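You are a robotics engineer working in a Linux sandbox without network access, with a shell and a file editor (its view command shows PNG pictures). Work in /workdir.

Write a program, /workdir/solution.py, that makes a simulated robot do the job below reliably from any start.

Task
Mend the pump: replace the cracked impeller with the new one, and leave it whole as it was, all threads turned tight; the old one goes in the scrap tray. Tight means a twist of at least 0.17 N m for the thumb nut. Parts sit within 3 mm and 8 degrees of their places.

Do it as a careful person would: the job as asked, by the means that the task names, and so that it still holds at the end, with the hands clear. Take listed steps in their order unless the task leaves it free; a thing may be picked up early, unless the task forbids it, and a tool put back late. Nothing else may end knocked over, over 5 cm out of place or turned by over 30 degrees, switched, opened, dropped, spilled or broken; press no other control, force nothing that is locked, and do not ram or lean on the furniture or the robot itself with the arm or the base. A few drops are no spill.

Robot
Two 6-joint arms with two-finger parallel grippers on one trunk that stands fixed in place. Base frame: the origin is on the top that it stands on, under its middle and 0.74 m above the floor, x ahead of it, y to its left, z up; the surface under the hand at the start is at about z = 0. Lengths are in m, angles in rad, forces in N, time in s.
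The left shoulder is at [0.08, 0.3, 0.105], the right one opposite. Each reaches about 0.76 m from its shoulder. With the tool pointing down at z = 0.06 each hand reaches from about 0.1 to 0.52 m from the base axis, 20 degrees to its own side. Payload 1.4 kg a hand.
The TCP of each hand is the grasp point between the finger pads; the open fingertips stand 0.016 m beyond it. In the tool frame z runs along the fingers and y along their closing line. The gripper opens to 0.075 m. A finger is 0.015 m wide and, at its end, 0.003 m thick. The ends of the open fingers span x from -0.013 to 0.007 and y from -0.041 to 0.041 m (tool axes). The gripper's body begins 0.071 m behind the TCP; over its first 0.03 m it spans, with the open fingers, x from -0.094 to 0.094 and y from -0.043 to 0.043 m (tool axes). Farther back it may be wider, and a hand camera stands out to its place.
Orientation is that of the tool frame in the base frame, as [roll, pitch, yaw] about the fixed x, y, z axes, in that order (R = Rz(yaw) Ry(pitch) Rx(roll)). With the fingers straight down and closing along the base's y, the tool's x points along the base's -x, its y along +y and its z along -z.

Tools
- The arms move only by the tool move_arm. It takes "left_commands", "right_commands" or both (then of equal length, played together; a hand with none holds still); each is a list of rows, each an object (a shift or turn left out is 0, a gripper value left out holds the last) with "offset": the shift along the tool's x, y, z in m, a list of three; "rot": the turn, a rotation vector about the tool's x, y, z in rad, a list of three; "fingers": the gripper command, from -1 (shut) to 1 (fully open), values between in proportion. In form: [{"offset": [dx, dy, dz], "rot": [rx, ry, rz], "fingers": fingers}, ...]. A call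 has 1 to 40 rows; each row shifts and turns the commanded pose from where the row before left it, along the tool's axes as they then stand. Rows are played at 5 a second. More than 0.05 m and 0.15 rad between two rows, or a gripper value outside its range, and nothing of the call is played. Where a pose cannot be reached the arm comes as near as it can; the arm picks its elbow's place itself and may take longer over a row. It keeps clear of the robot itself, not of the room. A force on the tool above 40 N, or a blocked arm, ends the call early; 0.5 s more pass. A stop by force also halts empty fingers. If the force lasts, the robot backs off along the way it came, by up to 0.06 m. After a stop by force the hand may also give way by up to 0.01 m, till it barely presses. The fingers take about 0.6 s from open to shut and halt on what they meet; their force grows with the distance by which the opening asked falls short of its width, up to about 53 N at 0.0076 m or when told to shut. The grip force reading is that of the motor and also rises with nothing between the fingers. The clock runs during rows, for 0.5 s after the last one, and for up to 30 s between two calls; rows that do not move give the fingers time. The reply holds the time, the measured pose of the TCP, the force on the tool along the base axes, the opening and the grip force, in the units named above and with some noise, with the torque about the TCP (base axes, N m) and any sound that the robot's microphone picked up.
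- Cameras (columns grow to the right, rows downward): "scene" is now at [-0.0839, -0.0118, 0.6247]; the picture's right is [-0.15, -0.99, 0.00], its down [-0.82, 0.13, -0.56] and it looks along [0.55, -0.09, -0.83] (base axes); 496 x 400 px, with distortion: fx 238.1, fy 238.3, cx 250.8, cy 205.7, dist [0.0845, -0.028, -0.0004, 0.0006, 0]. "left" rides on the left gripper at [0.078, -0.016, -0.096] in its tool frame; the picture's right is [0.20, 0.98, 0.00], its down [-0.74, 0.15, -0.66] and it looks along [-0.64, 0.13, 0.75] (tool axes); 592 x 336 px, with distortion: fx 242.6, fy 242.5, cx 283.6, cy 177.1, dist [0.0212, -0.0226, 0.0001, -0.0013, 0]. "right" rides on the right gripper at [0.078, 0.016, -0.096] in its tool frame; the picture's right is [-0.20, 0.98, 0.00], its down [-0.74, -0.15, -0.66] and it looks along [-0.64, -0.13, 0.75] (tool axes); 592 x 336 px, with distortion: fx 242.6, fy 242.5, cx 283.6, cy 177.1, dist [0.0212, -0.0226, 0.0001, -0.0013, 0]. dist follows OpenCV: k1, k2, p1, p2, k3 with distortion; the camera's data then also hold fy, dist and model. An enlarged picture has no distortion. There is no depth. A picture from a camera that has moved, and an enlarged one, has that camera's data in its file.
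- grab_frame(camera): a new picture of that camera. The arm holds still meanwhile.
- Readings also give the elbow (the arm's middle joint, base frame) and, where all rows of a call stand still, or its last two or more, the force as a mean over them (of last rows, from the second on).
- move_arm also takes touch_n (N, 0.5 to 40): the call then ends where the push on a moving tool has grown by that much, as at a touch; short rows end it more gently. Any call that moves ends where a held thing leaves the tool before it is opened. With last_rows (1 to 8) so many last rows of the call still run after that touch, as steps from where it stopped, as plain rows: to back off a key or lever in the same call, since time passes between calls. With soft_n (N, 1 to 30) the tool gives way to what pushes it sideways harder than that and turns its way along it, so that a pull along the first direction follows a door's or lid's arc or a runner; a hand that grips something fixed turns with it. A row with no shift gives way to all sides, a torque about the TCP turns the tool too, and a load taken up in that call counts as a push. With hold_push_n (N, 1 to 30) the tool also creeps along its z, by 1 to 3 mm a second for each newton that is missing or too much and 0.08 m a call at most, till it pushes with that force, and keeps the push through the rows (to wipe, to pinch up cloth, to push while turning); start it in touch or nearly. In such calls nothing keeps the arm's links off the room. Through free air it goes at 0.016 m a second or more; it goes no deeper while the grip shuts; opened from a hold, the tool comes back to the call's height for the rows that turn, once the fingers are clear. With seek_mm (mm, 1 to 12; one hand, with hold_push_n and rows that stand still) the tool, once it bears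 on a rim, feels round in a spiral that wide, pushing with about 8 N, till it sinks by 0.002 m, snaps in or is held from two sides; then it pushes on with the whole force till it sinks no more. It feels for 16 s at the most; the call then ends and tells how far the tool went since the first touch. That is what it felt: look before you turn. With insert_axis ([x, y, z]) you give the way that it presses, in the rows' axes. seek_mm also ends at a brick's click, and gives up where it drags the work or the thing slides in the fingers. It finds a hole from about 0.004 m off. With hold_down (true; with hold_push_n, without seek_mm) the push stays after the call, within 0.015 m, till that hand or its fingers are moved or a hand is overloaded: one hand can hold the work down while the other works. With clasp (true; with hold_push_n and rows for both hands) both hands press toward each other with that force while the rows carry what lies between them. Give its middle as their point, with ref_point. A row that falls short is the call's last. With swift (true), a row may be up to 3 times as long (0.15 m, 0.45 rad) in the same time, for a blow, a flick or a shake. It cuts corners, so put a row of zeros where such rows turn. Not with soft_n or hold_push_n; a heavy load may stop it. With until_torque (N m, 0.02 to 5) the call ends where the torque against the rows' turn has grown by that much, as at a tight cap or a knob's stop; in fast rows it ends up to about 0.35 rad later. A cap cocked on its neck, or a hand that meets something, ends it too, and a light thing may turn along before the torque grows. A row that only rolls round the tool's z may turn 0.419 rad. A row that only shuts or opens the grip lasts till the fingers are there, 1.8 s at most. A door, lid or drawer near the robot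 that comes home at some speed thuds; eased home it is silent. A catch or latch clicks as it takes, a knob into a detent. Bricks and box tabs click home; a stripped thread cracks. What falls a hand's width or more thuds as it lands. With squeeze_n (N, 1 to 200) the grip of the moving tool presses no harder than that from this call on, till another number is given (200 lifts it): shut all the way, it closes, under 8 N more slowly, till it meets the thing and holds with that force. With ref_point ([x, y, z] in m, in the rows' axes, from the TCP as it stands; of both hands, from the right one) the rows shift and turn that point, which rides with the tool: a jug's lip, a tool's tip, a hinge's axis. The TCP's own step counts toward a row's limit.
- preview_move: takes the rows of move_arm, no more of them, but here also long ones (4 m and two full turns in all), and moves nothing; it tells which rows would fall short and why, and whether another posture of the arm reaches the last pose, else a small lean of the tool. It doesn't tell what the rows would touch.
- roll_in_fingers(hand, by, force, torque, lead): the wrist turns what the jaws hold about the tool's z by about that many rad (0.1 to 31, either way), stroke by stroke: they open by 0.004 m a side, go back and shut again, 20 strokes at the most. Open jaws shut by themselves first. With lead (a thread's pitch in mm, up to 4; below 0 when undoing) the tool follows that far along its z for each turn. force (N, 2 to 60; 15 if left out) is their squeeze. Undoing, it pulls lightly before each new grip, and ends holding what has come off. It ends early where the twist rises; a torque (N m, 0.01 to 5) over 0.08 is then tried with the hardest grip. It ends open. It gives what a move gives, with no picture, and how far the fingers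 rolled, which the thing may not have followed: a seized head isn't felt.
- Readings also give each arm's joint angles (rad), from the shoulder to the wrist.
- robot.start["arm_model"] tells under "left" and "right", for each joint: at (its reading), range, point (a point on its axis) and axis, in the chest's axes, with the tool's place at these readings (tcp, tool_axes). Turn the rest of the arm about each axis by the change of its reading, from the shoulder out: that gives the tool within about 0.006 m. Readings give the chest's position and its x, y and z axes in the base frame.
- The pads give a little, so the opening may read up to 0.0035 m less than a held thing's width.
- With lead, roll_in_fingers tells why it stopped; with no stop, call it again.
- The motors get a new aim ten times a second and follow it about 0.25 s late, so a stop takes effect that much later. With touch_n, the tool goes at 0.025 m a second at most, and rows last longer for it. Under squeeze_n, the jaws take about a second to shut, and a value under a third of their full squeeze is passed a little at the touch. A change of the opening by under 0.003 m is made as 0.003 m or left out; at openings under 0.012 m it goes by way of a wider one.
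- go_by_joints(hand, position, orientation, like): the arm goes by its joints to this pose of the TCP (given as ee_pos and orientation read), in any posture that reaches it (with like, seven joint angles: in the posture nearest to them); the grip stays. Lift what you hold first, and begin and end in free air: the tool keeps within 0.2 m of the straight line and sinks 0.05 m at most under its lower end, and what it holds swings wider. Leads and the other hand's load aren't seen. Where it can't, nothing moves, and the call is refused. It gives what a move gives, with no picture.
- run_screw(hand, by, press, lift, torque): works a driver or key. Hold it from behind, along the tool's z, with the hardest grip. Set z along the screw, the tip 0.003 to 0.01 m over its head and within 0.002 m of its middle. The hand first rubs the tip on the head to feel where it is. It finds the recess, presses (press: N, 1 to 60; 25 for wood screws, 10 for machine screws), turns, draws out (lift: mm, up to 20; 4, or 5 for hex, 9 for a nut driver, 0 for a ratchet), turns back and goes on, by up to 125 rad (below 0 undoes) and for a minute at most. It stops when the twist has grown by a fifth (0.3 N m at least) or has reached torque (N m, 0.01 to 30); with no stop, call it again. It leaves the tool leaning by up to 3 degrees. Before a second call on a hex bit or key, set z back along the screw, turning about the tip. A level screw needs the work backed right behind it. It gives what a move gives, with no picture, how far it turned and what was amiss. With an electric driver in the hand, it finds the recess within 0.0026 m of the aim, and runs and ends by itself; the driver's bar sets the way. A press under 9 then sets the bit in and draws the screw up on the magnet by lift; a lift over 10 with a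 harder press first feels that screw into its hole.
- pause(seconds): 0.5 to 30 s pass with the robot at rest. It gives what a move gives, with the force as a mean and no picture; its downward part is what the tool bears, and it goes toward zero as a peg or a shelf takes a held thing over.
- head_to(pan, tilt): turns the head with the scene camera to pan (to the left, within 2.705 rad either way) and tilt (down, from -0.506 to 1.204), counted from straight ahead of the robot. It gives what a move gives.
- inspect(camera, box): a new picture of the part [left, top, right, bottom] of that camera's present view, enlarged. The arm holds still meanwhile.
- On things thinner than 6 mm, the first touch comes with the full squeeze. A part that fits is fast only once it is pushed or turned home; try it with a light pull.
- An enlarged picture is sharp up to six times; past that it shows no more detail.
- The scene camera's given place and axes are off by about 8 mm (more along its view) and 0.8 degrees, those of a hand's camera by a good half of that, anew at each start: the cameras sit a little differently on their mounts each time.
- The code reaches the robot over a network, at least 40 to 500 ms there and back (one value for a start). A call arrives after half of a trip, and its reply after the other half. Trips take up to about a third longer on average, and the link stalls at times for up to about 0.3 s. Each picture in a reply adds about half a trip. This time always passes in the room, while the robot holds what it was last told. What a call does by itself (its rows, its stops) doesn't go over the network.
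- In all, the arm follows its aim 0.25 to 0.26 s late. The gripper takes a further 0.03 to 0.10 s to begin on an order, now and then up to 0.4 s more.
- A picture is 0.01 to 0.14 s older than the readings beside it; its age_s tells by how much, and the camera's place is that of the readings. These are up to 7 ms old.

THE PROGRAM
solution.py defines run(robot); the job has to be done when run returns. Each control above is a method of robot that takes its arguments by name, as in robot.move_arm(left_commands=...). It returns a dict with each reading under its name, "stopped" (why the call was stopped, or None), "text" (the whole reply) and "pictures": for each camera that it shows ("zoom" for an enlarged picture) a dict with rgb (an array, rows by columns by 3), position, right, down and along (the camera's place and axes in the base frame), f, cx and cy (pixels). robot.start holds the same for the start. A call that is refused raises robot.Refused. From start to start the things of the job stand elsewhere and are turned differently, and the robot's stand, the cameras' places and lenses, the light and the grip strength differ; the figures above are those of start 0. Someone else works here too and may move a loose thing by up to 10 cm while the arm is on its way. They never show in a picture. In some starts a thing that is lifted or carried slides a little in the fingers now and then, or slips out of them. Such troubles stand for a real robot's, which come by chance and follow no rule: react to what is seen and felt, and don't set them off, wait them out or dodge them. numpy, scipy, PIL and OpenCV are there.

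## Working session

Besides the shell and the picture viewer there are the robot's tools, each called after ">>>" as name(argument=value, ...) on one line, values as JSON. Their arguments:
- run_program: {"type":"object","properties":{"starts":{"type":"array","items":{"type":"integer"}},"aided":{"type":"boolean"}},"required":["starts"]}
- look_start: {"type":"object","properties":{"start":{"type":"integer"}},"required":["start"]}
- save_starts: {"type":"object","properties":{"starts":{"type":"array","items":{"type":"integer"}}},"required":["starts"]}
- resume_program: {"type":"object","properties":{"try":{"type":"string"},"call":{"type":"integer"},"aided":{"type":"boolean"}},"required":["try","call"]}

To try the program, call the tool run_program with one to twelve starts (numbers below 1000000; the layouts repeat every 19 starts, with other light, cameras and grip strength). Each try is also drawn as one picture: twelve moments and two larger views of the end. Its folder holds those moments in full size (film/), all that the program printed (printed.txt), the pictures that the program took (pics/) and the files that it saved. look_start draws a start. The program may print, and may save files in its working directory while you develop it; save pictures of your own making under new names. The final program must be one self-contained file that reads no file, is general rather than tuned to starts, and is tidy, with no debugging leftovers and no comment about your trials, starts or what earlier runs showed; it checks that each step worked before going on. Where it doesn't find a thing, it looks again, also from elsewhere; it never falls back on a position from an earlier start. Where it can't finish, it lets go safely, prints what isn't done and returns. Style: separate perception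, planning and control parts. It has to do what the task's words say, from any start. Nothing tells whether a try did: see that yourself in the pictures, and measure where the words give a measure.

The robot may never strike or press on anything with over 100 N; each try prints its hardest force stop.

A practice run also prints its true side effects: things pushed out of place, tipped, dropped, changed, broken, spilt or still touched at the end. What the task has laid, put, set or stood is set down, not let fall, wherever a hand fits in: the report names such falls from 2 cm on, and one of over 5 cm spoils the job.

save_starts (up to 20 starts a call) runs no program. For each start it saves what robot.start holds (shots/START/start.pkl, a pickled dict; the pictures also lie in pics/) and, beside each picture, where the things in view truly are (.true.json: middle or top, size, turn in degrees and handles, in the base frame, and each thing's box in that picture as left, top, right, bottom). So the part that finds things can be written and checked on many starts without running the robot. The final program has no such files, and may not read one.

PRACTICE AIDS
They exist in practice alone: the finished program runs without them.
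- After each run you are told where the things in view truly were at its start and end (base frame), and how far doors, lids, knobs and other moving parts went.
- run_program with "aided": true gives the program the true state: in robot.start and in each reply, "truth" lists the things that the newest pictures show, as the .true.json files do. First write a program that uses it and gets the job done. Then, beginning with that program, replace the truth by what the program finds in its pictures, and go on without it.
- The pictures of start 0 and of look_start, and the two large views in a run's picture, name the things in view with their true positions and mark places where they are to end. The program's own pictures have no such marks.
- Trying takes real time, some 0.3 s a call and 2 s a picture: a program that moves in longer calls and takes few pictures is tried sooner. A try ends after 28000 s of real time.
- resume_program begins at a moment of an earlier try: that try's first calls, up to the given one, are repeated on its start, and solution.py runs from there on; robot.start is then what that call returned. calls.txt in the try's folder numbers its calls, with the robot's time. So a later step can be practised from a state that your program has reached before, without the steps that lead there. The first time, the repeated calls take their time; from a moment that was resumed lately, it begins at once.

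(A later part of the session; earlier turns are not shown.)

>>> run_program(starts=[17], aided=true)

```text
start 17: the program ran to its end; ended at 5 s after 9 calls; force stops 0; side effects: none; picture: runs/002_start17/film.png
truly, at the start (base frame, m): new impeller middle [0.158, 0.083, 0.019], turned 84.0 degrees; pump cover middle [0.28, -0.048, 0.085], turned -90.0 degrees; thumb nut middle [0.321, -0.048, 0.084], turned -90.0 degrees; thumb nut middle [0.259, -0.012, 0.084], turned -90.0 degrees; thumb nut middle [0.26, -0.084, 0.084], turned -90.0 degrees; scrap top [0.341, -0.275, 0.004], turned -88.0 degrees; scrap tray middle [0.341, -0.275, 0.014], turned -88.0 degrees; pump leaflet middle [0.558, -0.069, 0.133], turned -91.0 degrees
truly, at the end (base frame, m): new impeller middle [0.158, 0.083, 0.019], turned 84.0 degrees; pump cover middle [0.28, -0.048, 0.085], turned -90.0 degrees; thumb nut middle [0.321, -0.048, 0.084], turned -90.0 degrees; thumb nut middle [0.259, -0.012, 0.084], turned -90.0 degrees; thumb nut middle [0.26, -0.084, 0.084], turned -90.0 degrees; scrap top [0.341, -0.275, 0.004], turned -88.0 degrees; scrap tray middle [0.341, -0.275, 0.014], turned -88.0 degrees; pump leaflet middle [0.558, -0.069, 0.133], turned -91.0 degrees
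0.0, 0.265]}]
{'position': array([-0.0926, -0.0148,  0.6168]), 'right': array([-0.2152, -0.9766,  0.    ]), 'down': array([-0.8639,  0.1904, -0.4663]), 'along': array([ 0.4553, -0.1003, -0.8847]), 'f': 606.4, 'cx': 250.1, 'cy': 448.2, 'age_s': 0.041, 'rgb': (394, 496, 3)}
{'position': array([-0.0926, -0.0148,  0.6168]), 'right': array([-0.2152, -0.9766,  0.    ]), 'down': array([-0.8639,  0.1904, -0.4663]), 'along': array([ 0.4553, -0.1003, -0.8847]), 'f': 1359.1, 'cx': 500.7, 'cy': 825.1, 'age_s': 0.051, 'rgb': (394, 496, 3)}
{'position': array([-0.0926, -0.0148,  0.6168]), 'right': array([-0.2152, -0.9766,  0.    ]), 'down': array([-0.8639,  0.1904, -0.4663]), 'along': array([ 0.4553, -0.1003, -0.8847]), 'f': 1352.6, 'cx': 209.0, 'cy': 865.2, 'age_s': 0.028, 'rgb': (394, 496, 3)}
{'position': array([-0.0926, -0.0148,  0.6168]), 'right': array([-0.2152, -0.9766,  0.    ]), 'down': array([-0.8639,  0.1904, -0.4663]), 'along': array([ 0.4553, -0.1003, -0.8847]), 'f': 1365.6, 'cx': -23.9, 'cy': 925.8, 'age_s': 0.055, 'rgb': (394, 496, 3)}
{'position': array([-0.0926, -0.0148,  0.6168]), 'right': array([-0.2152, -0.9766,  0.    ]), 'down': array([-0.8639,  0.1904, -0.4663]), 'along': array([ 0.4553, -0.1003, -0.8847]), 'f': 1348.8, 'cx': 500.6, 'cy': 521.8, 'age_s': 0.048, 'rgb': (394, 496, 3)}
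{'position': array([-0.0926, -0.0148,  0.6168]), 'right': array([-0.2152, -0.9766,  0.    ]), 'down': array([-0.8639,  0.1904, -0.4663]), 'along': array([ 0.4553, -0.1003, -0.8847]), 'f': 1341.2, 'cx': 238.1, 'cy': 577.9, 'age_s': 0.051, 'rgb': (394, 496, 3)}
{'position': array([-0.0926, -0.0148,  0.6168]), 'right': array([-0.2152, -0.9766,  0.    ]), 'down': array([-0.8639,  0.1904, -0.4663]), 'along': array([ 0.4553, -0.1003, -0.8847]), 'f': 1355.3, 'cx': -24.7, 'cy': 638.3, 'age_s': 0.055, 'rgb': (394, 496, 3)}
{'position': array([-0.0926, -0.0148,  0.6168]), 'right': array([-0.2152, -0.9766,  0.    ]), 'down': array([-0.8639,  0.1904, -0.4663]), 'along': array([ 0.4553, -0.1003, -0.8847]), 'f': 1338.6, 'cx': 325.3, 'cy': 303.1, 'age_s': 0.025, 'rgb': (394, 496, 3)}
{'position': array([-0.0926, -0.0148,  0.6168]), 'right': array([-0.2152, -0.9766,  0.    ]), 'down': array([-0.8639,  0.1904, -0.4663]), 'along': array([ 0.4553, -0.1003, -0.8847]), 'f': 1369.0, 'cx': 454.3, 'cy': 153.4, 'age_s': 0.042, 'rgb': (394, 496, 3)}
5.99 times; it has an f, cx and cy of its own
dict_keys(['stopped', 'text', '5.99 times; it has an f, cx and cy of its own', 'truth', 'pictures'])
```

```bash
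cd /workdir; ls -R runs | head -60; cat runs/002_start17/printed.txt | head -3; cat runs/002_start17/calls.txt; cat > /workdir/mont.py <<'E'
import sys
from PIL import Image
def mont(files,out,cols=3,scale=1.0):
    ims=[Image.open(f).convert('RGB') for f in files]
    ims=[im.resize((int(im.width*scale),int(im.height*scale)),Image.LANCZOS) if scale!=1 else im for im in ims]
    W=max(i.width for i in ims);H=max(i.height for i in ims)
    rows=(len(ims)+cols-1)//cols
    M=Image.new('RGB',(W*cols,H*rows))
    for i,im in enumerate(ims): M.paste(im,((i%cols)*W,(i//cols)*H))
    M.save(out)
if __name__=='__main__':
    mont(sys.argv[4:],sys.argv[1],int(sys.argv[2]),float(sys.argv[3]))
E
python mont.py /tmp/a.png 3 1 runs/002_start17/pics/*zoom*.png
```

```text
runs:
002_start17

runs/002_start17:
calls.txt
film
film.png
pics
printed.txt
solution.py

runs/002_start17/film:
00_0s.png
01_0s.png
02_0s.png
03_5s.png
04_5s.png
05_5s.png
06_5s.png
07_5s.png
08_5s.png
09_5s.png
10_5s.png
11_5s.png

runs/002_start17/pics:
000_left.json
000_left.png
000_right.json
000_right.png
000_scene.json
000_scene.png
001_zoom.json
001_zoom.png
002_zoom.json
002_zoom.png
003_zoom.json
003_zoom.png
004_zoom.json
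004_zoom.png
005_zoom.json
005_zoom.png
006_zoom.json
006_zoom.png
007_zoom.json
007_zoom.png
008_zoom.json
008_zoom.png
009_zoom.json
009_zoom.png
['Refused', 'start']
[{"name": "new impeller", "centre": [0.158, 0.083, 0.019], "size": [0.055, 0.048, 0.039], "yaw": 84.0, "tilt": 0, "foot_top_z": [0.0, 0.039]}, {"name": "pump cover", "centre": [0.28, -0.048, 0.085], "size": [0.1, 0.1, 0.025], "yaw": -90.0, "tilt": 0, "foot_top_z": [0.072, 0.097]}, {"name": "thumb nut", "centre": [0.321, -0.048, 0.084], "size": [0.023, 0.023, 0.016], "yaw": -90.0, "tilt": 0, "foot_top_z": [0.076, 0.092]}, {"name": "thumb nut", "centre": [0.259, -0.012, 0.084], "size": [0.023, 0.023, 0.016], "yaw": -90.0, "tilt": 0, "foot_top_z": [0.076, 0.092]}, {"name": "thumb nut", "centre": [0.26, -0.084, 0.084], "size": [0.023, 0.023, 0.016], "yaw": -90.0, "tilt": 0, "foot_top_z": [0.076, 0.092]}, {"name": "scrap", "top": [0.341, -0.275, 0.004], "size": [0.104, 0.094], "yaw": -88.0}, {"name": "scrap tray", "centre": [0.341, -0.275, 0.014], "size": [0.11, 0.1, 0.028], "yaw": -88.0, "tilt": 0, "foot_top_z": [0.0, 0.028]}, {"name": "pump leaflet", "centre": [0.558, -0.069, 0.133], "size": [0.42, 0.193, 0.265], "yaw": -91.0, "tilt": 0, "foot_top_z": [0.0, 0.265]}]
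{'position': array([-0.0926, -0.0148,  0.6168]), 'right': array([-0.2152, -0.9766,  0.    ]), 'down': array([-0.8639,  0.1904, -0.4663]), 'along': array([ 0.4553, -0.1003, -0.8847]), 'f': 606.4, 'cx': 250.1, 'cy': 448.2, 'age_s': 0.041, 'rgb': (394, 496, 3)}
1 0.2 s inspect
2 0.8 s inspect
3 1.4 s inspect
4 2.0 s inspect
5 2.5 s inspect
6 3.1 s inspect
7 3.8 s inspect
8 4.4 s inspect
9 5.0 s inspect
```

View /tmp/a.png

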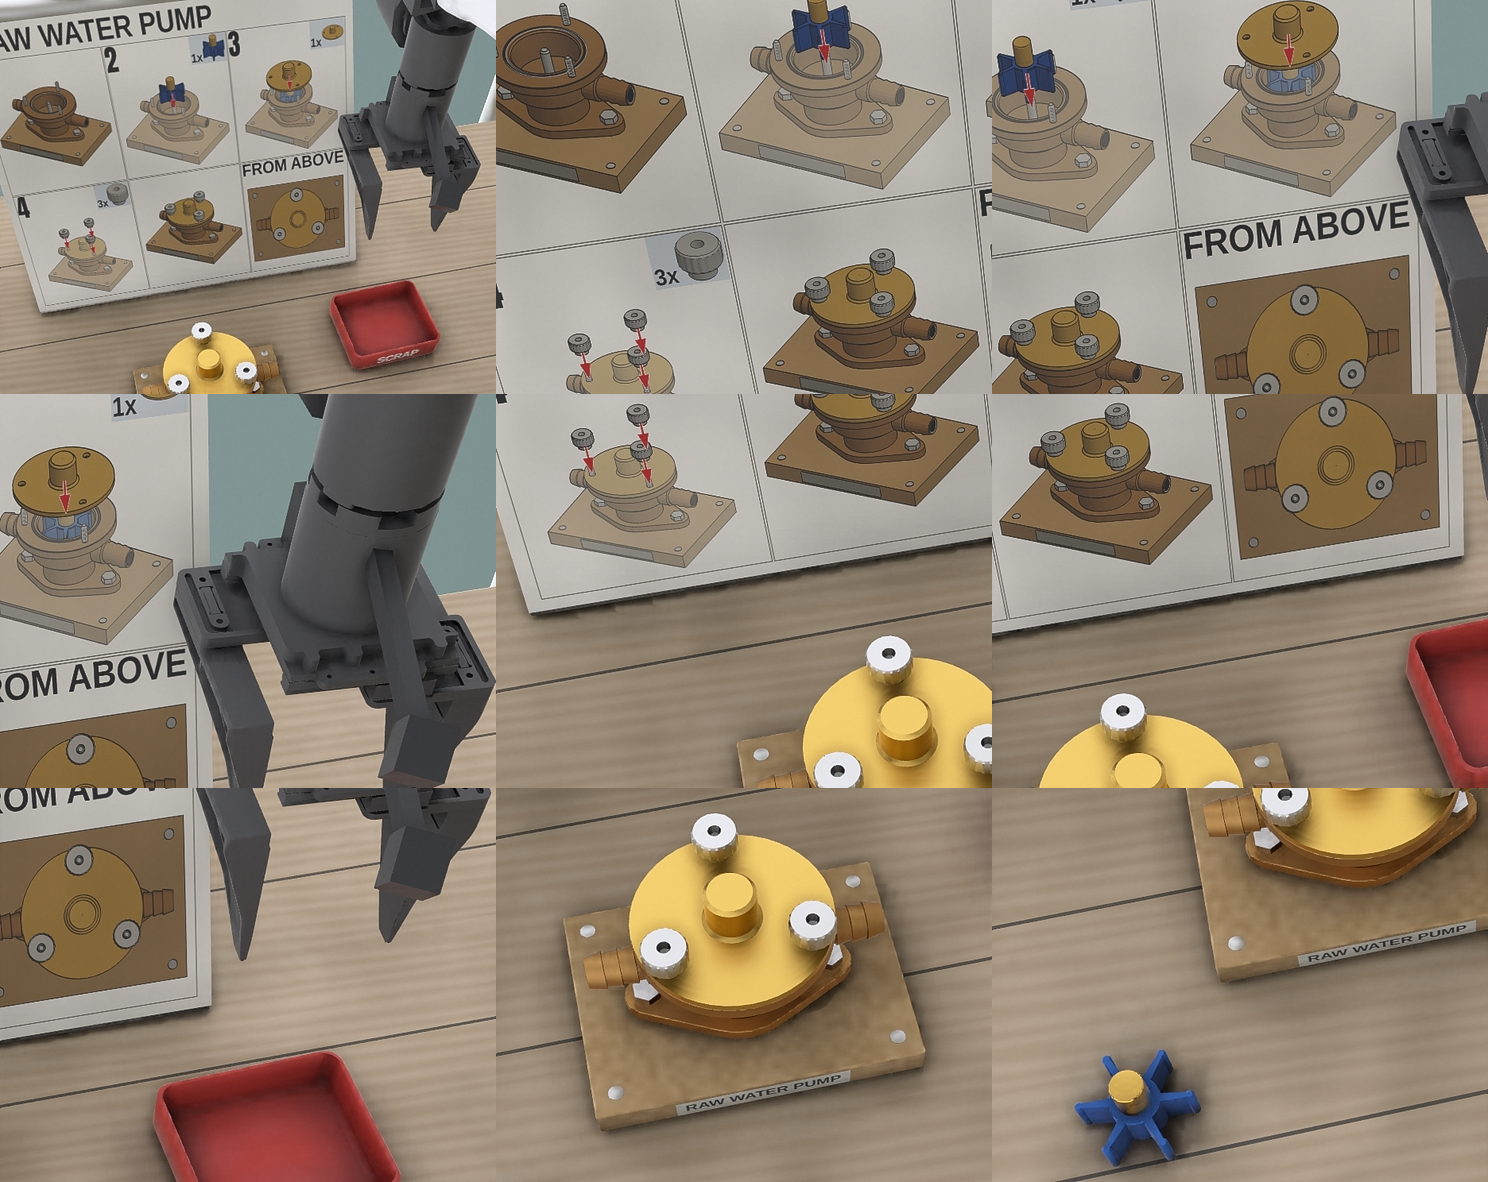

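```bash
cd /workdir; cat > solution.py <<'E'
import numpy as np, json
def run(robot):
    for box in ([160,60,200,95],[205,55,245,90],[225,35,260,65],[255,50,290,85]):
        r = robot.inspect(camera='scene', box=box)
    r = robot.preview_move(left_commands=[dict(offset=[0,0,-0.05])])
    print(r)
    r = robot.move_arm(left_commands=[dict(offset=[0,0,-0.04])]*2, right_commands=[dict(offset=[0,0,-0.04])]*2)
    print({k:v for k,v in r.items() if k!='pictures'}, r['pictures'].keys())
    r = robot.pause(seconds=1)
    print({k:v for k,v in r.items() if k!='pictures'}, r['pictures'].keys())
    r = robot.grab_frame(camera='left')
    print({k:v for k,v in r.items() if k!='pictures'}, r['pictures'].keys())
E
```

```text
(no output)
```

>>> run_program(starts=[17], aided=true)

```text
start 17: the program ran to its end; ended at 6 s after 8 calls; force stops 0; side effects: none; picture: runs/003_start17/film.png
truly, at the start (base frame, m): new impeller middle [0.158, 0.083, 0.019], turned 84.0 degrees; pump cover middle [0.28, -0.048, 0.085], turned -90.0 degrees; thumb nut middle [0.321, -0.048, 0.084], turned -90.0 degrees; thumb nut middle [0.259, -0.012, 0.084], turned -90.0 degrees; thumb nut middle [0.26, -0.084, 0.084], turned -90.0 degrees; scrap top [0.341, -0.275, 0.004], turned -88.0 degrees; scrap tray middle [0.341, -0.275, 0.014], turned -88.0 degrees; pump leaflet middle [0.558, -0.069, 0.133], turned -91.0 degrees
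truly, at the end (base frame, m): new impeller middle [0.158, 0.083, 0.019], turned 84.0 degrees; pump cover middle [0.28, -0.048, 0.085], turned -90.0 degrees; thumb nut middle [0.321, -0.048, 0.084], turned -90.0 degrees; thumb nut middle [0.259, -0.012, 0.084], turned -90.0 degrees; thumb nut middle [0.26, -0.084, 0.084], turned -90.0 degrees; scrap top [0.341, -0.275, 0.004], turned -88.0 degrees; scrap tray middle [0.341, -0.275, 0.014], turned -88.0 degrees; pump leaflet middle [0.558, -0.069, 0.133], turned -91.0 degrees
es': [0.009, 0.443, 0.0, 1.192, 1.529, 1.564, 0.009], 'right_elbow': [0.1929, -0.299, 0.343], 'chest position': [0.0002, -0.0, 0.1049], 'chest axes': [[1.0, 0.0, 0.0], [0.0, 1.0, 0.0], [0.0, 0.0, 1.0]], 'head pan, tilt': [-0.216, 1.086], 'truth': [{'name': 'new impeller', 'centre': [0.158, 0.083, 0.019], 'size': [0.055, 0.048, 0.039], 'yaw': 84.0, 'tilt': 0, 'foot_top_z': [0.0, 0.039]}, {'name': 'pump cover', 'centre': [0.28, -0.048, 0.085], 'size': [0.1, 0.1, 0.025], 'yaw': -90.0, 'tilt': 0, 'foot_top_z': [0.072, 0.097]}, {'name': 'thumb nut', 'centre': [0.321, -0.048, 0.084], 'size': [0.023, 0.023, 0.016], 'yaw': -90.0, 'tilt': 0, 'foot_top_z': [0.076, 0.092]}, {'name': 'thumb nut', 'centre': [0.259, -0.012, 0.084], 'size': [0.023, 0.023, 0.016], 'yaw': -90.0, 'tilt': 0, 'foot_top_z': [0.076, 0.092]}, {'name': 'thumb nut', 'centre': [0.26, -0.084, 0.084], 'size': [0.023, 0.023, 0.016], 'yaw': -90.0, 'tilt': 0, 'foot_top_z': [0.076, 0.092]}, {'name': 'scrap', 'top': [0.341, -0.275, 0.004], 'size': [0.104, 0.094], 'yaw': -88.0}, {'name': 'scrap tray', 'centre': [0.341, -0.275, 0.014], 'size': [0.11, 0.1, 0.028], 'yaw': -88.0, 'tilt': 0, 'foot_top_z': [0.0, 0.028]}, {'name': 'pump leaflet', 'centre': [0.558, -0.069, 0.133], 'size': [0.42, 0.193, 0.265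], 'yaw': -91.0, 'tilt': 0, 'foot_top_z': [0.0, 0.265]}]} dict_keys([])
{'stopped': None, 'text': 'taken', 'taken': '', 'truth': [{'name': 'new impeller', 'centre': [0.158, 0.083, 0.019], 'size': [0.055, 0.048, 0.039], 'yaw': 84.0, 'tilt': 0, 'foot_top_z': [0.0, 0.039]}, {'name': 'pump cover', 'centre': [0.28, -0.048, 0.085], 'size': [0.1, 0.1, 0.025], 'yaw': -90.0, 'tilt': 0, 'foot_top_z': [0.072, 0.097]}, {'name': 'thumb nut', 'centre': [0.321, -0.048, 0.084], 'size': [0.023, 0.023, 0.016], 'yaw': -90.0, 'tilt': 0, 'foot_top_z': [0.076, 0.092]}, {'name': 'thumb nut', 'centre': [0.259, -0.012, 0.084], 'size': [0.023, 0.023, 0.016], 'yaw': -90.0, 'tilt': 0, 'foot_top_z': [0.076, 0.092]}, {'name': 'thumb nut', 'centre': [0.26, -0.084, 0.084], 'size': [0.023, 0.023, 0.016], 'yaw': -90.0, 'tilt': 0, 'foot_top_z': [0.076, 0.092]}, {'name': 'scrap', 'top': [0.341, -0.275, 0.004], 'size': [0.104, 0.094], 'yaw': -88.0}, {'name': 'scrap tray', 'centre': [0.341, -0.275, 0.014], 'size': [0.11, 0.1, 0.028], 'yaw': -88.0, 'tilt': 0, 'foot_top_z': [0.0, 0.028]}, {'name': 'pump leaflet', 'centre': [0.558, -0.069, 0.133], 'size': [0.42, 0.193, 0.265], 'yaw': -91.0, 'tilt': 0, 'foot_top_z': [0.0, 0.265]}]} dict_keys(['left'])
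```

```bash
cd /workdir; cat runs/003_start17/printed.txt | sed "s/'truth'.*\]}\]//" | cut -c1-1300; cat runs/003_start17/calls.txt; ls runs/003_start17/pics; python mont.py /tmp/a.png 2 1.5 runs/003_start17/pics/*zoom*.png
```

```text
{'stopped': None, 'text': 'left hand would fall short: row 1 (row 1: joint 4 at its end (1 is at the shoulder); short by 0.02 m and 0.0 rad; no clear posture reaches the last pose from here; it does with the tool turned by [0.192, -0.192, 0.0] rad about the base axes)', 'left hand would fall short': 'row 1 (row 1: joint 4 at its end (1 is at the shoulder); short by 0.02 m and 0.0 rad; no clear posture reaches the last pose from here; it does with the tool turned by [0.192, -0.192, 0.0] rad about the base axes)', , 'pictures': {}}
{'stopped': None, 'text': "time_s: 3.8\nleft_ee_pos: [0.3957, 0.2959, 0.1518]\nleft_orientation: [-3.135, -0.007, -3.14]\nleft_wrist_force: [-3.6, -0.3, -3.8]\nleft_wrist_torque: [-0.02, -0.01, 0.01]\nleft_opening: 0.075\nleft_grip_force: 0.0\nleft_joint angles: [0.007, 0.445, 0.0, 1.173, 1.531, 1.564, 0.01]\nleft_elbow: [0.194, 0.299, 0.3431]\nleft hand out of reach, approached as far as the arm can: row 1 (row 1: joint 4 at its end (1 is at the shoulder); short by 0.01 m and 0.0 rad)\nright_ee_pos: [0.392, -0.2957, 0.1481]\nright_orientation: [3.135, -0.024, -3.142]\nright_wrist_force: [2.4, 0.3, 1.1]\nright_wrist_torque: [0.02, 0.05, 0.01]\nright_opening: 0.075\nright_grip_force: 0.0\nright_joint angles: [0.009, 0.443, 0.0, 1.192, 1.529, 1.562, 0.009]\nright_elbow: [0.1929, -0.299, 0.343]\nright hand out of reach, approached as far as the arm can: row 1 (row 1: joint 4 at its end (1 is at the shoulder); short by 0.019 m and 0.0 rad)\nleft joints allow a turn about the tool's z of: [2.094, -2.094]\nright joints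 allow a turn about the tool's z of: [2.094, -2.094]\nchest position: [0.0002, -0.0, 0.1049]\nchest axes: [[1.0, 0.0, 0.0], [0.0, 1.0, 0.0], [0.0, 0.0, 1.0]]\nhead pan, tilt: [-0.216, 1.086]", 'time_s': 3.8, 'left_ee_pos': [0.3957, 0.2959, 0.1518], 'left_orientation': [-3
{'stopped': None, 'text': 'time_s: 5.7\nleft_ee_pos: [0.396, 0.2958, 0.152]\nleft_orientation: [-3.134, -0.005, -3.14]\nleft_wrist_force: [-1.4, -0.1, -1.2]\nleft_mean force: [-1.15, -0.16, -0.76]\nleft_wrist_torque: [0.01, 0.01, 0.01]\nleft_opening: 0.075\nleft_grip_force: 0.0\nleft_joint angles: [0.007, 0.445, 0.0, 1.171, 1.531, 1.564, 0.01]\nleft_elbow: [0.194, 0.299, 0.3431]\nright_ee_pos: [0.392, -0.2956, 0.1481]\nright_orientation: [3.135, -0.024, -3.142]\nright_wrist_force: [0.3, 0.5, 0.0]\nright_mean force: [-0.18, 0.2, 0.03]\nright_wrist_torque: [-0.01, 0.0, -0.01]\nright_opening: 0.075\nright_grip_force: 0.1\nright_joint angles: [0.009, 0.443, 0.0, 1.192, 1.529, 1.564, 0.009]\nright_elbow: [0.1929, -0.299, 0.343]\nchest position: [0.0002, -0.0, 0.1049]\nchest axes: [[1.0, 0.0, 0.0], [0.0, 1.0, 0.0], [0.0, 0.0, 1.0]]\nhead pan, tilt: [-0.216, 1.086]', 'time_s': 5.7, 'left_ee_pos': [0.396, 0.2958, 0.152], 'left_orientation': [-3.134, -0.005, -3.14], 'left_wrist_force': [-1.4, -0.1, -1.2], 'left_mean force': [-1.15, -0.16, -0.76], 'left_wrist_torque': [0.01, 0.01, 0.01], 'left_opening': 0.075, 'left_grip_force': 0.0, 'left_joint angles': [0.007, 0.445, 0.0, 1.171, 1.531, 1.564, 0.01], 'left_elbow': [0.194, 0.299, 0.3431], 'right_ee_pos': [0.392, -0.2956, 0.1481], 'right_or
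{'stopped': None, 'text': 'taken', 'taken': '', } dict_keys(['left'])
1 0.2 s inspect
2 0.8 s inspect
3 1.4 s inspect
4 2.0 s inspect
5 2.5 s preview_move
6 3.8 s move_arm
7 5.7 s pause
8 6.0 s grab_frame
000_left.json
000_left.png
000_right.json
000_right.png
000_scene.json
000_scene.png
001_zoom.json
001_zoom.png
002_zoom.json
002_zoom.png
003_zoom.json
003_zoom.png
004_zoom.json
004_zoom.png
009_left.json
009_left.png
```

View /tmp/a.png

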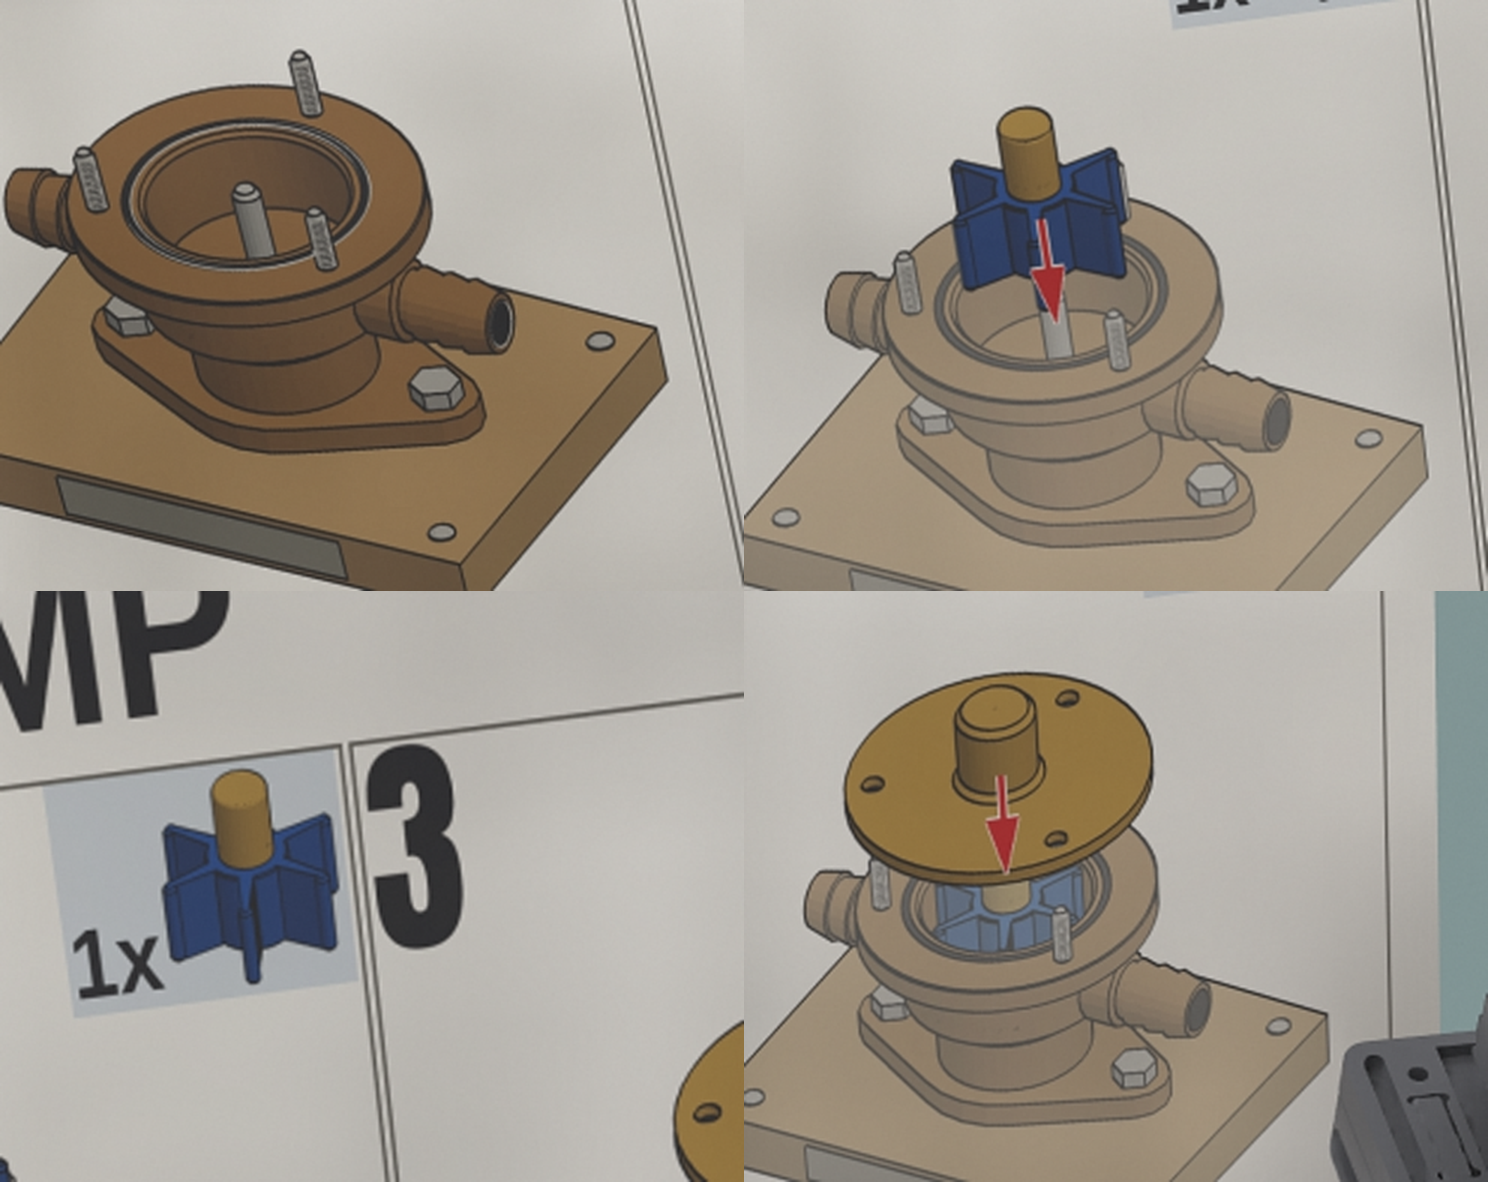

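```bash
cd /workdir; cat > kin0.py <<'E'
import numpy as np, pickle
from scipy.spatial.transform import Rotation as Rot
from scipy.optimize import least_squares
d=pickle.load(open('shots/0/start.pkl','rb'))
IDX=[0,1,3,4,5,6]
def fk(side,q,d=d):
    m=d['arm_model'][side]
    R=np.eye(3);t=np.zeros(3)
    for k,i in enumerate(IDX):
        a=np.array(m['axis'][i]);a=a/np.linalg.norm(a);p=np.array(m['point'][i])
        Ri=Rot.from_rotvec(a*(q[k]-m['at'][i])).as_matrix()
        t=t+R@(p-Ri@p);R=R@Ri
    return R@np.array(m['tcp'])+t+np.array([0,0,0.105]), R@np.array(m['tool_axes']).T
def mintilt(side,p):
    m=d['arm_model'][side]
    lo=np.array([m['range'][i][0] for i in IDX]);hi=np.array([m['range'][i][1] for i in IDX])
    q0=np.array([m['at'][i] for i in IDX])
    def f(q):
        P,R=fk(side,q)
        return np.r_[(P-p)*100,R[:2,2],0.001*(q[5])]
    r=least_squares(f,q0,bounds=(lo,hi))
    P,R=fk(side,r.x)
    return np.degrees(np.arccos(-R[2,2])),r.x
if __name__=='__main__':
    print('r \\ z')
    zs=[0.02,0.06,0.09,0.10,0.11,0.12,0.13,0.14,0.16,0.18,0.2]
    print('     ',zs)
    for r in np.arange(0.12,0.52,0.02):
        print(round(r,2),[round(float(mintilt('left',np.array([0.06+r,0.3,z]))[0]),1) for z in zs])
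    for c in [(0.33,0.002),(0.33,0.052),(0.33,-0.048),(0.28,0.002),(0.28,0.052),(0.23,0.052),(0.23,-0.098)]:
        for nm,o in [('c',(0,0)),('far',(0.0414,0)),('l',(-0.0207,0.036)),('r',(-0.0207,-0.036))]:
            p=np.add(c,o)
            print(c,nm,'L %.3f R %.3f'%(np.hypot(p[0]-0.06,p[1]-0.3),np.hypot(p[0]-0.06,p[1]+0.3)))
    for s in range(19):
        e=pickle.load(open(f'shots/{s}/start.pkl','rb'))
        print(s,e['left_ee_pos'],e['right_ee_pos'],e['chest position'],e['head pan, tilt'],e['arm_model']['left']['point'][0],e['pictures']['left']['f'],e['pictures']['right']['f'],e['pictures']['scene']['f'])
E
python kin0.py
```

```text
r \ z
      [0.02, 0.06, 0.09, 0.1, 0.11, 0.12, 0.13, 0.14, 0.16, 0.18, 0.2]
0.12 [0.5, 0.5, 0.5, 0.5, 0.5, 0.5, 0.5, 0.5, 0.6, 8.9, 16.4]
0.14 [0.5, 0.5, 0.5, 0.5, 0.5, 0.5, 0.5, 0.5, 0.5, 5.2, 12.4]
0.16 [0.5, 0.5, 0.5, 0.5, 0.5, 0.5, 0.5, 0.5, 0.5, 2.7, 9.5]
0.18 [0.5, 0.5, 0.5, 0.5, 0.5, 0.5, 0.5, 0.5, 0.5, 1.2, 7.5]
0.2 [0.5, 0.5, 0.5, 0.5, 0.5, 0.5, 0.5, 0.5, 0.5, 0.5, 6.3]
0.22 [0.5, 0.5, 0.5, 0.5, 0.5, 0.5, 0.5, 0.5, 0.5, 0.5, 5.6]
0.24 [0.5, 0.5, 0.5, 0.5, 0.5, 0.5, 0.5, 0.5, 0.5, 0.5, 5.1]
0.26 [0.5, 0.5, 0.5, 0.5, 0.5, 0.5, 0.5, 0.5, 0.5, 0.5, 4.7]
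0.28 [0.5, 0.5, 0.5, 0.5, 0.5, 0.5, 0.5, 0.5, 0.5, 0.5, 4.3]
0.3 [0.5, 0.5, 0.5, 0.5, 0.5, 0.5, 0.5, 0.5, 0.5, 0.5, 4.1]
0.32 [0.5, 0.5, 0.5, 0.5, 0.5, 0.5, 0.5, 0.5, 0.5, 0.6, 4.2]
0.34 [0.5, 0.5, 0.5, 0.5, 0.5, 0.5, 0.5, 0.5, 0.5, 1.0, 4.6]
0.36 [0.5, 0.5, 0.5, 0.5, 0.5, 0.5, 0.5, 0.5, 0.5, 1.7, 5.2]
0.38 [0.5, 0.5, 0.5, 0.5, 0.5, 0.5, 0.5, 0.5, 0.5, 2.7, 6.1]
0.4 [0.5, 0.5, 0.5, 0.5, 0.5, 0.5, 0.5, 0.5, 0.8, 3.9, 7.2]
0.42 [0.5, 0.5, 0.5, 0.5, 0.5, 0.5, 0.5, 0.5, 2.2, 5.3, 8.5]
0.44 [0.5, 0.5, 0.5, 0.5, 0.5, 0.5, 0.5, 1.1, 4.0, 6.9, 10.0]
0.46 [0.5, 0.5, 0.5, 0.5, 0.5, 0.6, 1.7, 3.1, 5.9, 8.7, 11.7]
0.48 [0.5, 0.5, 0.5, 0.5, 1.5, 2.7, 4.0, 5.3, 8.0, 10.8, 13.7]
0.5 [0.5, 0.5, 1.7, 2.9, 4.0, 5.3, 6.5, 7.8, 10.4, 13.1, 15.9]
(0.33, 0.002) c L 0.402 R 0.405
(0.33, 0.002) far L 0.431 R 0.434
(0.33, 0.002) l L 0.362 R 0.420
(0.33, 0.002) r L 0.417 R 0.365
(0.33, 0.052) c L 0.367 R 0.444
(0.33, 0.052) far L 0.398 R 0.470
(0.33, 0.052) l L 0.327 R 0.461
(0.33, 0.052) r L 0.378 R 0.403
(0.33, -0.048) c L 0.440 R 0.369
(0.33, -0.048) far L 0.467 R 0.401
(0.33, -0.048) l L 0.399 R 0.381
(0.33, -0.048) r L 0.458 R 0.330
(0.28, 0.002) c L 0.370 R 0.374
(0.28, 0.002) far L 0.396 R 0.399
(0.28, 0.002) l L 0.329 R 0.392
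(0.28, 0.002) r L 0.389 R 0.332
(0.28, 0.052) c L 0.332 R 0.415
(0.28, 0.052) far L 0.360 R 0.438
(0.28, 0.052) l L 0.291 R 0.436
(0.28, 0.052) r L 0.347 R 0.374
(0.23, 0.052) c L 0.301 R 0.391
(0.23, 0.052) far L 0.326 R 0.411
(0.23, 0.052) l L 0.259 R 0.416
(0.23, 0.052) r L 0.321 R 0.349
(0.23, -0.098) c L 0.433 R 0.264
(0.23, -0.098) far L 0.451 R 0.292
(0.23, -0.098) l L 0.392 R 0.281
(0.23, -0.098) r L 0.459 R 0.223
0 [0.3961, 0.2961, 0.121] [0.3961, -0.2952, 0.1246] [0.0, -0.0001, 0.105] [-0.154, 0.977] [0.06, 0.3, -0.0409] 242.6 242.6 238.1
1 [0.3933, 0.2952, 0.1224] [0.3966, -0.2957, 0.1241] [-0.0001, -0.0001, 0.105] [-0.316, 0.929] [0.06, 0.3, -0.0409] 242.6 242.6 198.0
2 [0.3971, 0.2952, 0.1208] [0.3973, -0.2955, 0.1242] [-0.0001, 0.0, 0.105] [0.216, 1.031] [0.06, 0.3, -0.0409] 242.6 242.6 214.9
3 [0.3975, 0.2956, 0.1193] [0.3034, -0.2957, 0.1273] [-0.0002, -0.0, 0.1049] [0.024, 1.016] [0.06, 0.3, -0.0409] 242.6 242.6 252.9
4 [0.3961, 0.2952, 0.1206] [0.3964, -0.2955, 0.1243] [0.0, -0.0, 0.1049] [0.0, 1.091] [0.06, 0.3, -0.0409] 242.6 242.6 238.2
5 [0.3982, 0.2956, 0.1141] [0.3965, -0.2951, 0.1243] [0.0001, 0.0, 0.105] [-0.372, 1.042] [0.06, 0.3, -0.0409] 242.6 242.6 242.5
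6 [0.3965, 0.2948, 0.1207] [0.3987, -0.295, 0.124] [0.0001, 0.0, 0.1049] [-0.33, 0.892] [0.06, 0.3, -0.0409] 242.6 242.6 205.3
7 [0.3967, 0.2956, 0.1269] [0.3046, -0.2957, 0.1273] [0.0001, -0.0001, 0.1051] [-0.182, 1.009] [0.06, 0.3, -0.0409] 242.6 242.6 234.4
8 [0.3972, 0.2949, 0.1271] [0.3987, -0.2965, 0.1289] [0.0001, -0.0001, 0.105] [0.003, 0.958] [0.06, 0.3, -0.0409] 242.6 242.6 240.5
9 [0.3968, 0.2952, 0.123] [0.397, -0.2961, 0.1246] [0.0001, -0.0001, 0.1052] [0.045, 1.059] [0.06, 0.3, -0.0409] 242.6 242.6 218.8
10 [0.3959, 0.2953, 0.1211] [0.3969, -0.2953, 0.1244] [0.0002, -0.0002, 0.1049] [0.094, 1.091] [0.06, 0.3, -0.0409] 242.6 242.6 200.2
11 [0.3041, 0.2958, 0.1405] [0.3966, -0.2951, 0.1241] [-0.0, -0.0002, 0.105] [-0.194, 0.841] [0.06, 0.3, -0.0409] 242.6 242.6 190.9
12 [0.3975, 0.2947, 0.1255] [0.3041, -0.2958, 0.1268] [-0.0, 0.0, 0.1053] [-0.541, 0.89] [0.06, 0.3, -0.0409] 242.6 242.6 208.5
13 [0.397, 0.2945, 0.1211] [0.3963, -0.2953, 0.1245] [0.0, 0.0, 0.1048] [-0.237, 0.913] [0.06, 0.3, -0.0409] 242.6 242.6 202.9
14 [0.3966, 0.2952, 0.1219] [0.3969, -0.2954, 0.1244] [0.0001, 0.0, 0.1049] [-0.241, 1.054] [0.06, 0.3, -0.0409] 242.6 242.6 257.1
15 [0.3944, 0.2953, 0.1248] [0.3044, -0.296, 0.1273] [0.0001, 0.0001, 0.1049] [-0.044, 1.103] [0.06, 0.3, -0.0409] 242.6 242.6 208.2
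16 [0.3987, 0.2951, 0.1161] [0.3982, -0.2946, 0.1254] [-0.0002, 0.0001, 0.1048] [-0.41, 1.066] [0.06, 0.3, -0.0409] 242.6 242.6 211.6
17 [0.3968, 0.2953, 0.1218] [0.393, -0.2955, 0.1254] [0.0002, -0.0, 0.1049] [-0.216, 1.086] [0.06, 0.3, -0.0409] 242.6 242.6 228.6
18 [0.3968, 0.2953, 0.1194] [0.3988, -0.295, 0.1242] [0.0001, -0.0, 0.1049] [0.258, 1.136] [0.06, 0.3, -0.0409] 242.6 242.6 196.1
```

```bash
cd /workdir; python - <<'E'
from kin0 import *
np.set_printoptions(precision=4,suppress=True)
print(fk('left',[0.007, 0.445, 1.173, 1.531, 1.564, 0.01]))
for z in (0.15,0.16,0.17,0.18):
    t,q=mintilt('left',np.array([0.396,0.3,z]));print(t,q,fk('left',q))
E
```

```text
(array([0.3954, 0.296 , 0.1517]), array([[-1.    , -0.003 , -0.0074],
       [-0.003 ,  1.    , -0.0067],
       [ 0.0074, -0.0067, -0.9999]]))
0.46765950842523357 [-0.0002  0.4385  1.1882  1.515   1.5707 -0.    ] (array([0.396, 0.3  , 0.15 ]), array([[-1.0001, -0.0002, -0.    ],
       [-0.0002,  1.    ,  0.    ],
       [-0.    , -0.    , -1.    ]]))
0.4676603966556431 [-0.0859  0.3932  1.2125  1.5359  1.5707  0.711 ] (array([0.396, 0.3  , 0.16 ]), array([[-0.699 , -0.7151,  0.    ],
       [-0.7152,  0.699 , -0.    ],
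       [-0.    , -0.    , -1.    ]]))
0.46766344752630834 [-0.1303  0.2783  1.3274  1.5359  1.5707  1.4252] (array([0.396, 0.3  , 0.17 ]), array([[-0.0153, -0.9999,  0.    ],
       [-0.9999,  0.0154, -0.    ],
       [-0.    , -0.    , -1.    ]]))
0.868577935781762 [-0.117   0.1661  1.4271  1.5359  1.5689  2.0595] (array([0.396, 0.3  , 0.18 ]), array([[ 0.5694, -0.8221,  0.0128],
       [-0.8221, -0.5693, -0.0003],
       [ 0.0075, -0.0103, -0.9999]]))
```

```bash
mkdir -p /workdir/dev && cd /workdir
cat > dev/base.py <<'E'
import numpy as np, cv2, pickle, time
from scipy.spatial.transform import Rotation as Rot
from scipy.optimize import least_squares
np.set_printoptions(precision=4, suppress=True, linewidth=160)
IDX = [0, 1, 3, 4, 5, 6]
def down(yaw):
    return Rot.from_euler('xyz', [np.pi, 0, np.pi + yaw]).as_matrix()
class Arm:
    def __init__(s, robot, side):
        s.robot, s.side = robot, side
        s.take(robot.start)
    def take(s, r):
        s.last = r
        k = s.side + '_'
        if k + 'ee_pos' in r:
            s.p = np.array(r[k + 'ee_pos']); s.R = Rot.from_euler('xyz', r[k + 'orientation']).as_matrix()
            s.q = np.array(r[k + 'joint angles'])[IDX]; s.f = np.array(r[k + 'wrist_force']); s.tq = np.array(r[k + 'wrist_torque'])
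            s.w = r[k + 'opening']; s.g = r[k + 'grip_force']; s.t = r['time_s']
        return r
    def rows(s, rows, **kw):
        return s.take(s.robot.move_arm(**{s.side + '_commands': rows}, **kw))
    def shift(s, d, dr=(0, 0, 0), step=0.025, rstep=0.12, fingers=None, hold=1, **kw):
        d = np.array(d, float); dr = np.array(dr, float)
        n = int(max(1, np.ceil(np.linalg.norm(d) / step), np.ceil(np.linalg.norm(dr) / rstep)))
        R = s.R.copy(); rows = []
        for i in range(n):
            rows.append(dict(offset=(R.T @ d / n).tolist(), rot=(R.T @ dr / n).tolist()))
            R = Rot.from_rotvec(dr / n).as_matrix() @ R
        rows += [dict() for _ in range(hold)]
        if fingers is not None: rows[0]['fingers'] = fingers
        return s.rows(rows, **kw)
    def goto(s, p, R, **kw):
        return s.shift(np.array(p) - s.p, Rot.from_matrix(R @ s.R.T).as_rotvec(), **kw)
    def show(s, tag=''):
        extra = [l for l in s.last['text'].split('\n') if not l.startswith(('left_', 'right_', 'chest', 'head', 'time_s', 'left joints', 'right joints'))]
        print(tag, 't', s.t, 'p', s.p, 'tilt', np.degrees(s.R[:2, 2]).round(2), 'yaw', np.degrees(np.arctan2(-s.R[1,0], -s.R[0,0])).round(1), 'q', s.q, 'f', s.f, 'tq', s.tq, 'w', s.w, s.g, s.last['stopped'] or '', *extra)
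E
cat > /tmp/e.py <<'E'
def run(robot):
    a = Arm(robot, 'right'); a.show()
    for i in range(2):
        a.rows([dict()]*2); a.show('zero')
    a.goto([0.28,-0.2,0.14], down(0.7)); a.show('go')
    a.goto([0.28,-0.2,0.14], down(0.7)); a.show('go')
    for ax in range(3):
        for sg in (1,-1):
            for i in range(6):
                d=np.zeros(3); d[ax]=0.001*sg*(-1 if ax==2 else 1)
                a.shift(d); a.show('step %d %d'%(ax,sg))
    T=np.array([0.33,-0.048,0.135])
    for i in range(3):
        a.goto(T, down(0.75+1.3)); a.show('go')
    robot.grab_frame(camera='right')
    robot.inspect(camera='right', box=[184,100,384,300])
    robot.inspect(camera='scene', box=[190,60,340,230])
    for i in range(3):
        a.goto(T, down(0.75-1.3)); a.show('go')
    robot.grab_frame(camera='right')
    robot.inspect(camera='right', box=[184,100,384,300])
    robot.inspect(camera='scene', box=[190,60,340,230])
E
cat dev/base.py /tmp/e.py > solution.py
```

```text
(no output)
```

>>> run_program(starts=[0], aided=true)

```text
start 0: the program ran to its end; ended at 55 s after 52 calls; force stops 0; side effects: none; picture: runs/004_start0/film.png
truly, at the start (base frame, m): new impeller middle [0.19, 0.096, 0.019], turned 63.0 degrees; pump cover middle [0.33, -0.048, 0.085], turned -90.0 degrees; thumb nut middle [0.371, -0.048, 0.084], turned -90.0 degrees; thumb nut middle [0.309, -0.012, 0.084], turned -90.0 degrees; thumb nut middle [0.31, -0.084, 0.084], turned -90.0 degrees; scrap top [0.282, -0.261, 0.004], turned -67.0 degrees; scrap tray middle [0.282, -0.261, 0.014], turned -67.0 degrees; pump leaflet middle [0.601, -0.173, 0.133], turned -90.0 degrees
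truly, at the end (base frame, m): new impeller middle [0.19, 0.096, 0.019], turned 63.0 degrees; pump cover middle [0.33, -0.048, 0.085], turned -90.0 degrees; thumb nut middle [0.371, -0.048, 0.084], turned -90.0 degrees; thumb nut middle [0.309, -0.012, 0.084], turned -90.0 degrees; thumb nut middle [0.31, -0.084, 0.084], turned -90.0 degrees; scrap top [0.282, -0.261, 0.004], turned -67.0 degrees; scrap tray middle [0.282, -0.261, 0.014], turned -67.0 degrees; pump leaflet middle [0.601, -0.173, 0.133], turned -90.0 degrees
 33.6 p [ 0.275  -0.1984  0.1352] tilt [-0.33 -0.23] yaw 40.5 q [ 0.483  0.037  1.749  1.363  1.573 -0.223] f [1.7 2.4 1.1] tq [ 0.03  0.02 -0.03] w 0.075 0.0 
step 2 1 t 34.6 p [ 0.2749 -0.1988  0.1337] tilt [-0.33 -0.23] yaw 40.5 q [ 0.483  0.037  1.756  1.356  1.573 -0.223] f [0.7 0.3 0.8] tq [0.02 0.06 0.  ] w 0.075 0.0 
step 2 1 t 35.6 p [ 0.2744 -0.1989  0.1323] tilt [-0.33 -0.23] yaw 40.5 q [ 0.483  0.035  1.763  1.351  1.573 -0.225] f [1.2 1.6 0.5] tq [ 0.03  0.04 -0.03] w 0.075 0.0 
step 2 -1 t 36.6 p [ 0.2744 -0.1989  0.1323] tilt [-0.33 -0.23] yaw 40.5 q [ 0.483  0.035  1.763  1.351  1.573 -0.223] f [1.3 1.1 0.8] tq [-0.01  0.01 -0.05] w 0.075 0.0 
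step 2 -1 t 37.6 p [ 0.2743 -0.199   0.1324] tilt [-0.41 -0.31] yaw 40.5 q [ 0.483  0.035  1.763  1.353  1.573 -0.225] f [ 0.3  0.9 -1.1] tq [ 0.02 -0.01 -0.04] w 0.075 0.1 
step 2 -1 t 38.6 p [ 0.2734 -0.199   0.1326] tilt [-0.49 -0.3 ] yaw 40.6 q [ 0.485  0.035  1.763  1.356  1.573 -0.223] f [-0.9 -0.1 -1.3] tq [0.03 0.01 0.02] w 0.075 0.0 
step 2 -1 t 39.8 p [ 0.273  -0.1998  0.133 ] tilt [-0.58 -0.38] yaw 40.5 q [ 0.482  0.035  1.761  1.36   1.573 -0.225] f [-0.8  0.2 -1.7] tq [ 0.03  0.03 -0.02] w 0.075 0.1 
step 2 -1 t 40.8 p [ 0.2735 -0.1995  0.134 ] tilt [-0.5 -0.3] yaw 40.5 q [ 0.482  0.035  1.758  1.361  1.573 -0.225] f [-0.3 -0.4 -1.9] tq [ 0.02  0.02 -0.01] w 0.075 0.0 
step 2 -1 t 41.8 p [ 0.2732 -0.1997  0.1357] tilt [-0.58 -0.38] yaw 40.5 q [ 0.483  0.035  1.751  1.368  1.573 -0.225] f [-0.9  0.1 -2.3] tq [0.03 0.   0.01] w 0.075 0.2 
go t 45.0 p [ 0.3295 -0.0516  0.1402] tilt [0.59 0.17] yaw 116.8 q [ 0.857  0.426  1.246  1.461  1.576 -1.18 ] f [-1.4 -2.6 -1.6] tq [ 0.01  0.   -0.04] w 0.075 0.0 
go t 46.0 p [ 0.3295 -0.0483  0.136 ] tilt [ 0.16 -0.11] yaw 117.6 q [ 0.864  0.442  1.241  1.461  1.574 -1.19 ] f [-1.7 -2.7 -0.6] tq [ 0.03  0.03 -0.04] w 0.075 0.1 
go t 47.0 p [ 0.3306 -0.0471  0.1353] tilt [ 0.19 -0.16] yaw 117.7 q [ 0.864  0.449  1.234  1.461  1.574 -1.19 ] f [-1.  -1.4 -0.6] tq [ 0.    0.03 -0.04] w 0.075 0.0 
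go t 52.6 p [ 0.3318 -0.0433  0.1294] tilt [-0.75 -0.26] yaw -30.2 q [0.646 0.478 1.215 1.463 1.567 1.175] f [2.5 2.9 0.9] tq [-0.02  0.02  0.01] w 0.075 0.2 
go t 53.7 p [ 0.3309 -0.0472  0.1355] tilt [-0.1   0.17] yaw -31.6 q [0.639 0.447 1.236 1.457 1.567 1.19 ] f [-0.2  0.8 -0.5] tq [0. 0. 0.] w 0.075 0.1 
go t 54.7 p [ 0.3294 -0.048   0.1349] tilt [-0.24  0.04] yaw -31.6 q [0.639 0.443 1.243 1.457 1.569 1.192] f [2.5 2.2 1. ] tq [0.03 0.04 0.  ] w 0.075 0.0
```

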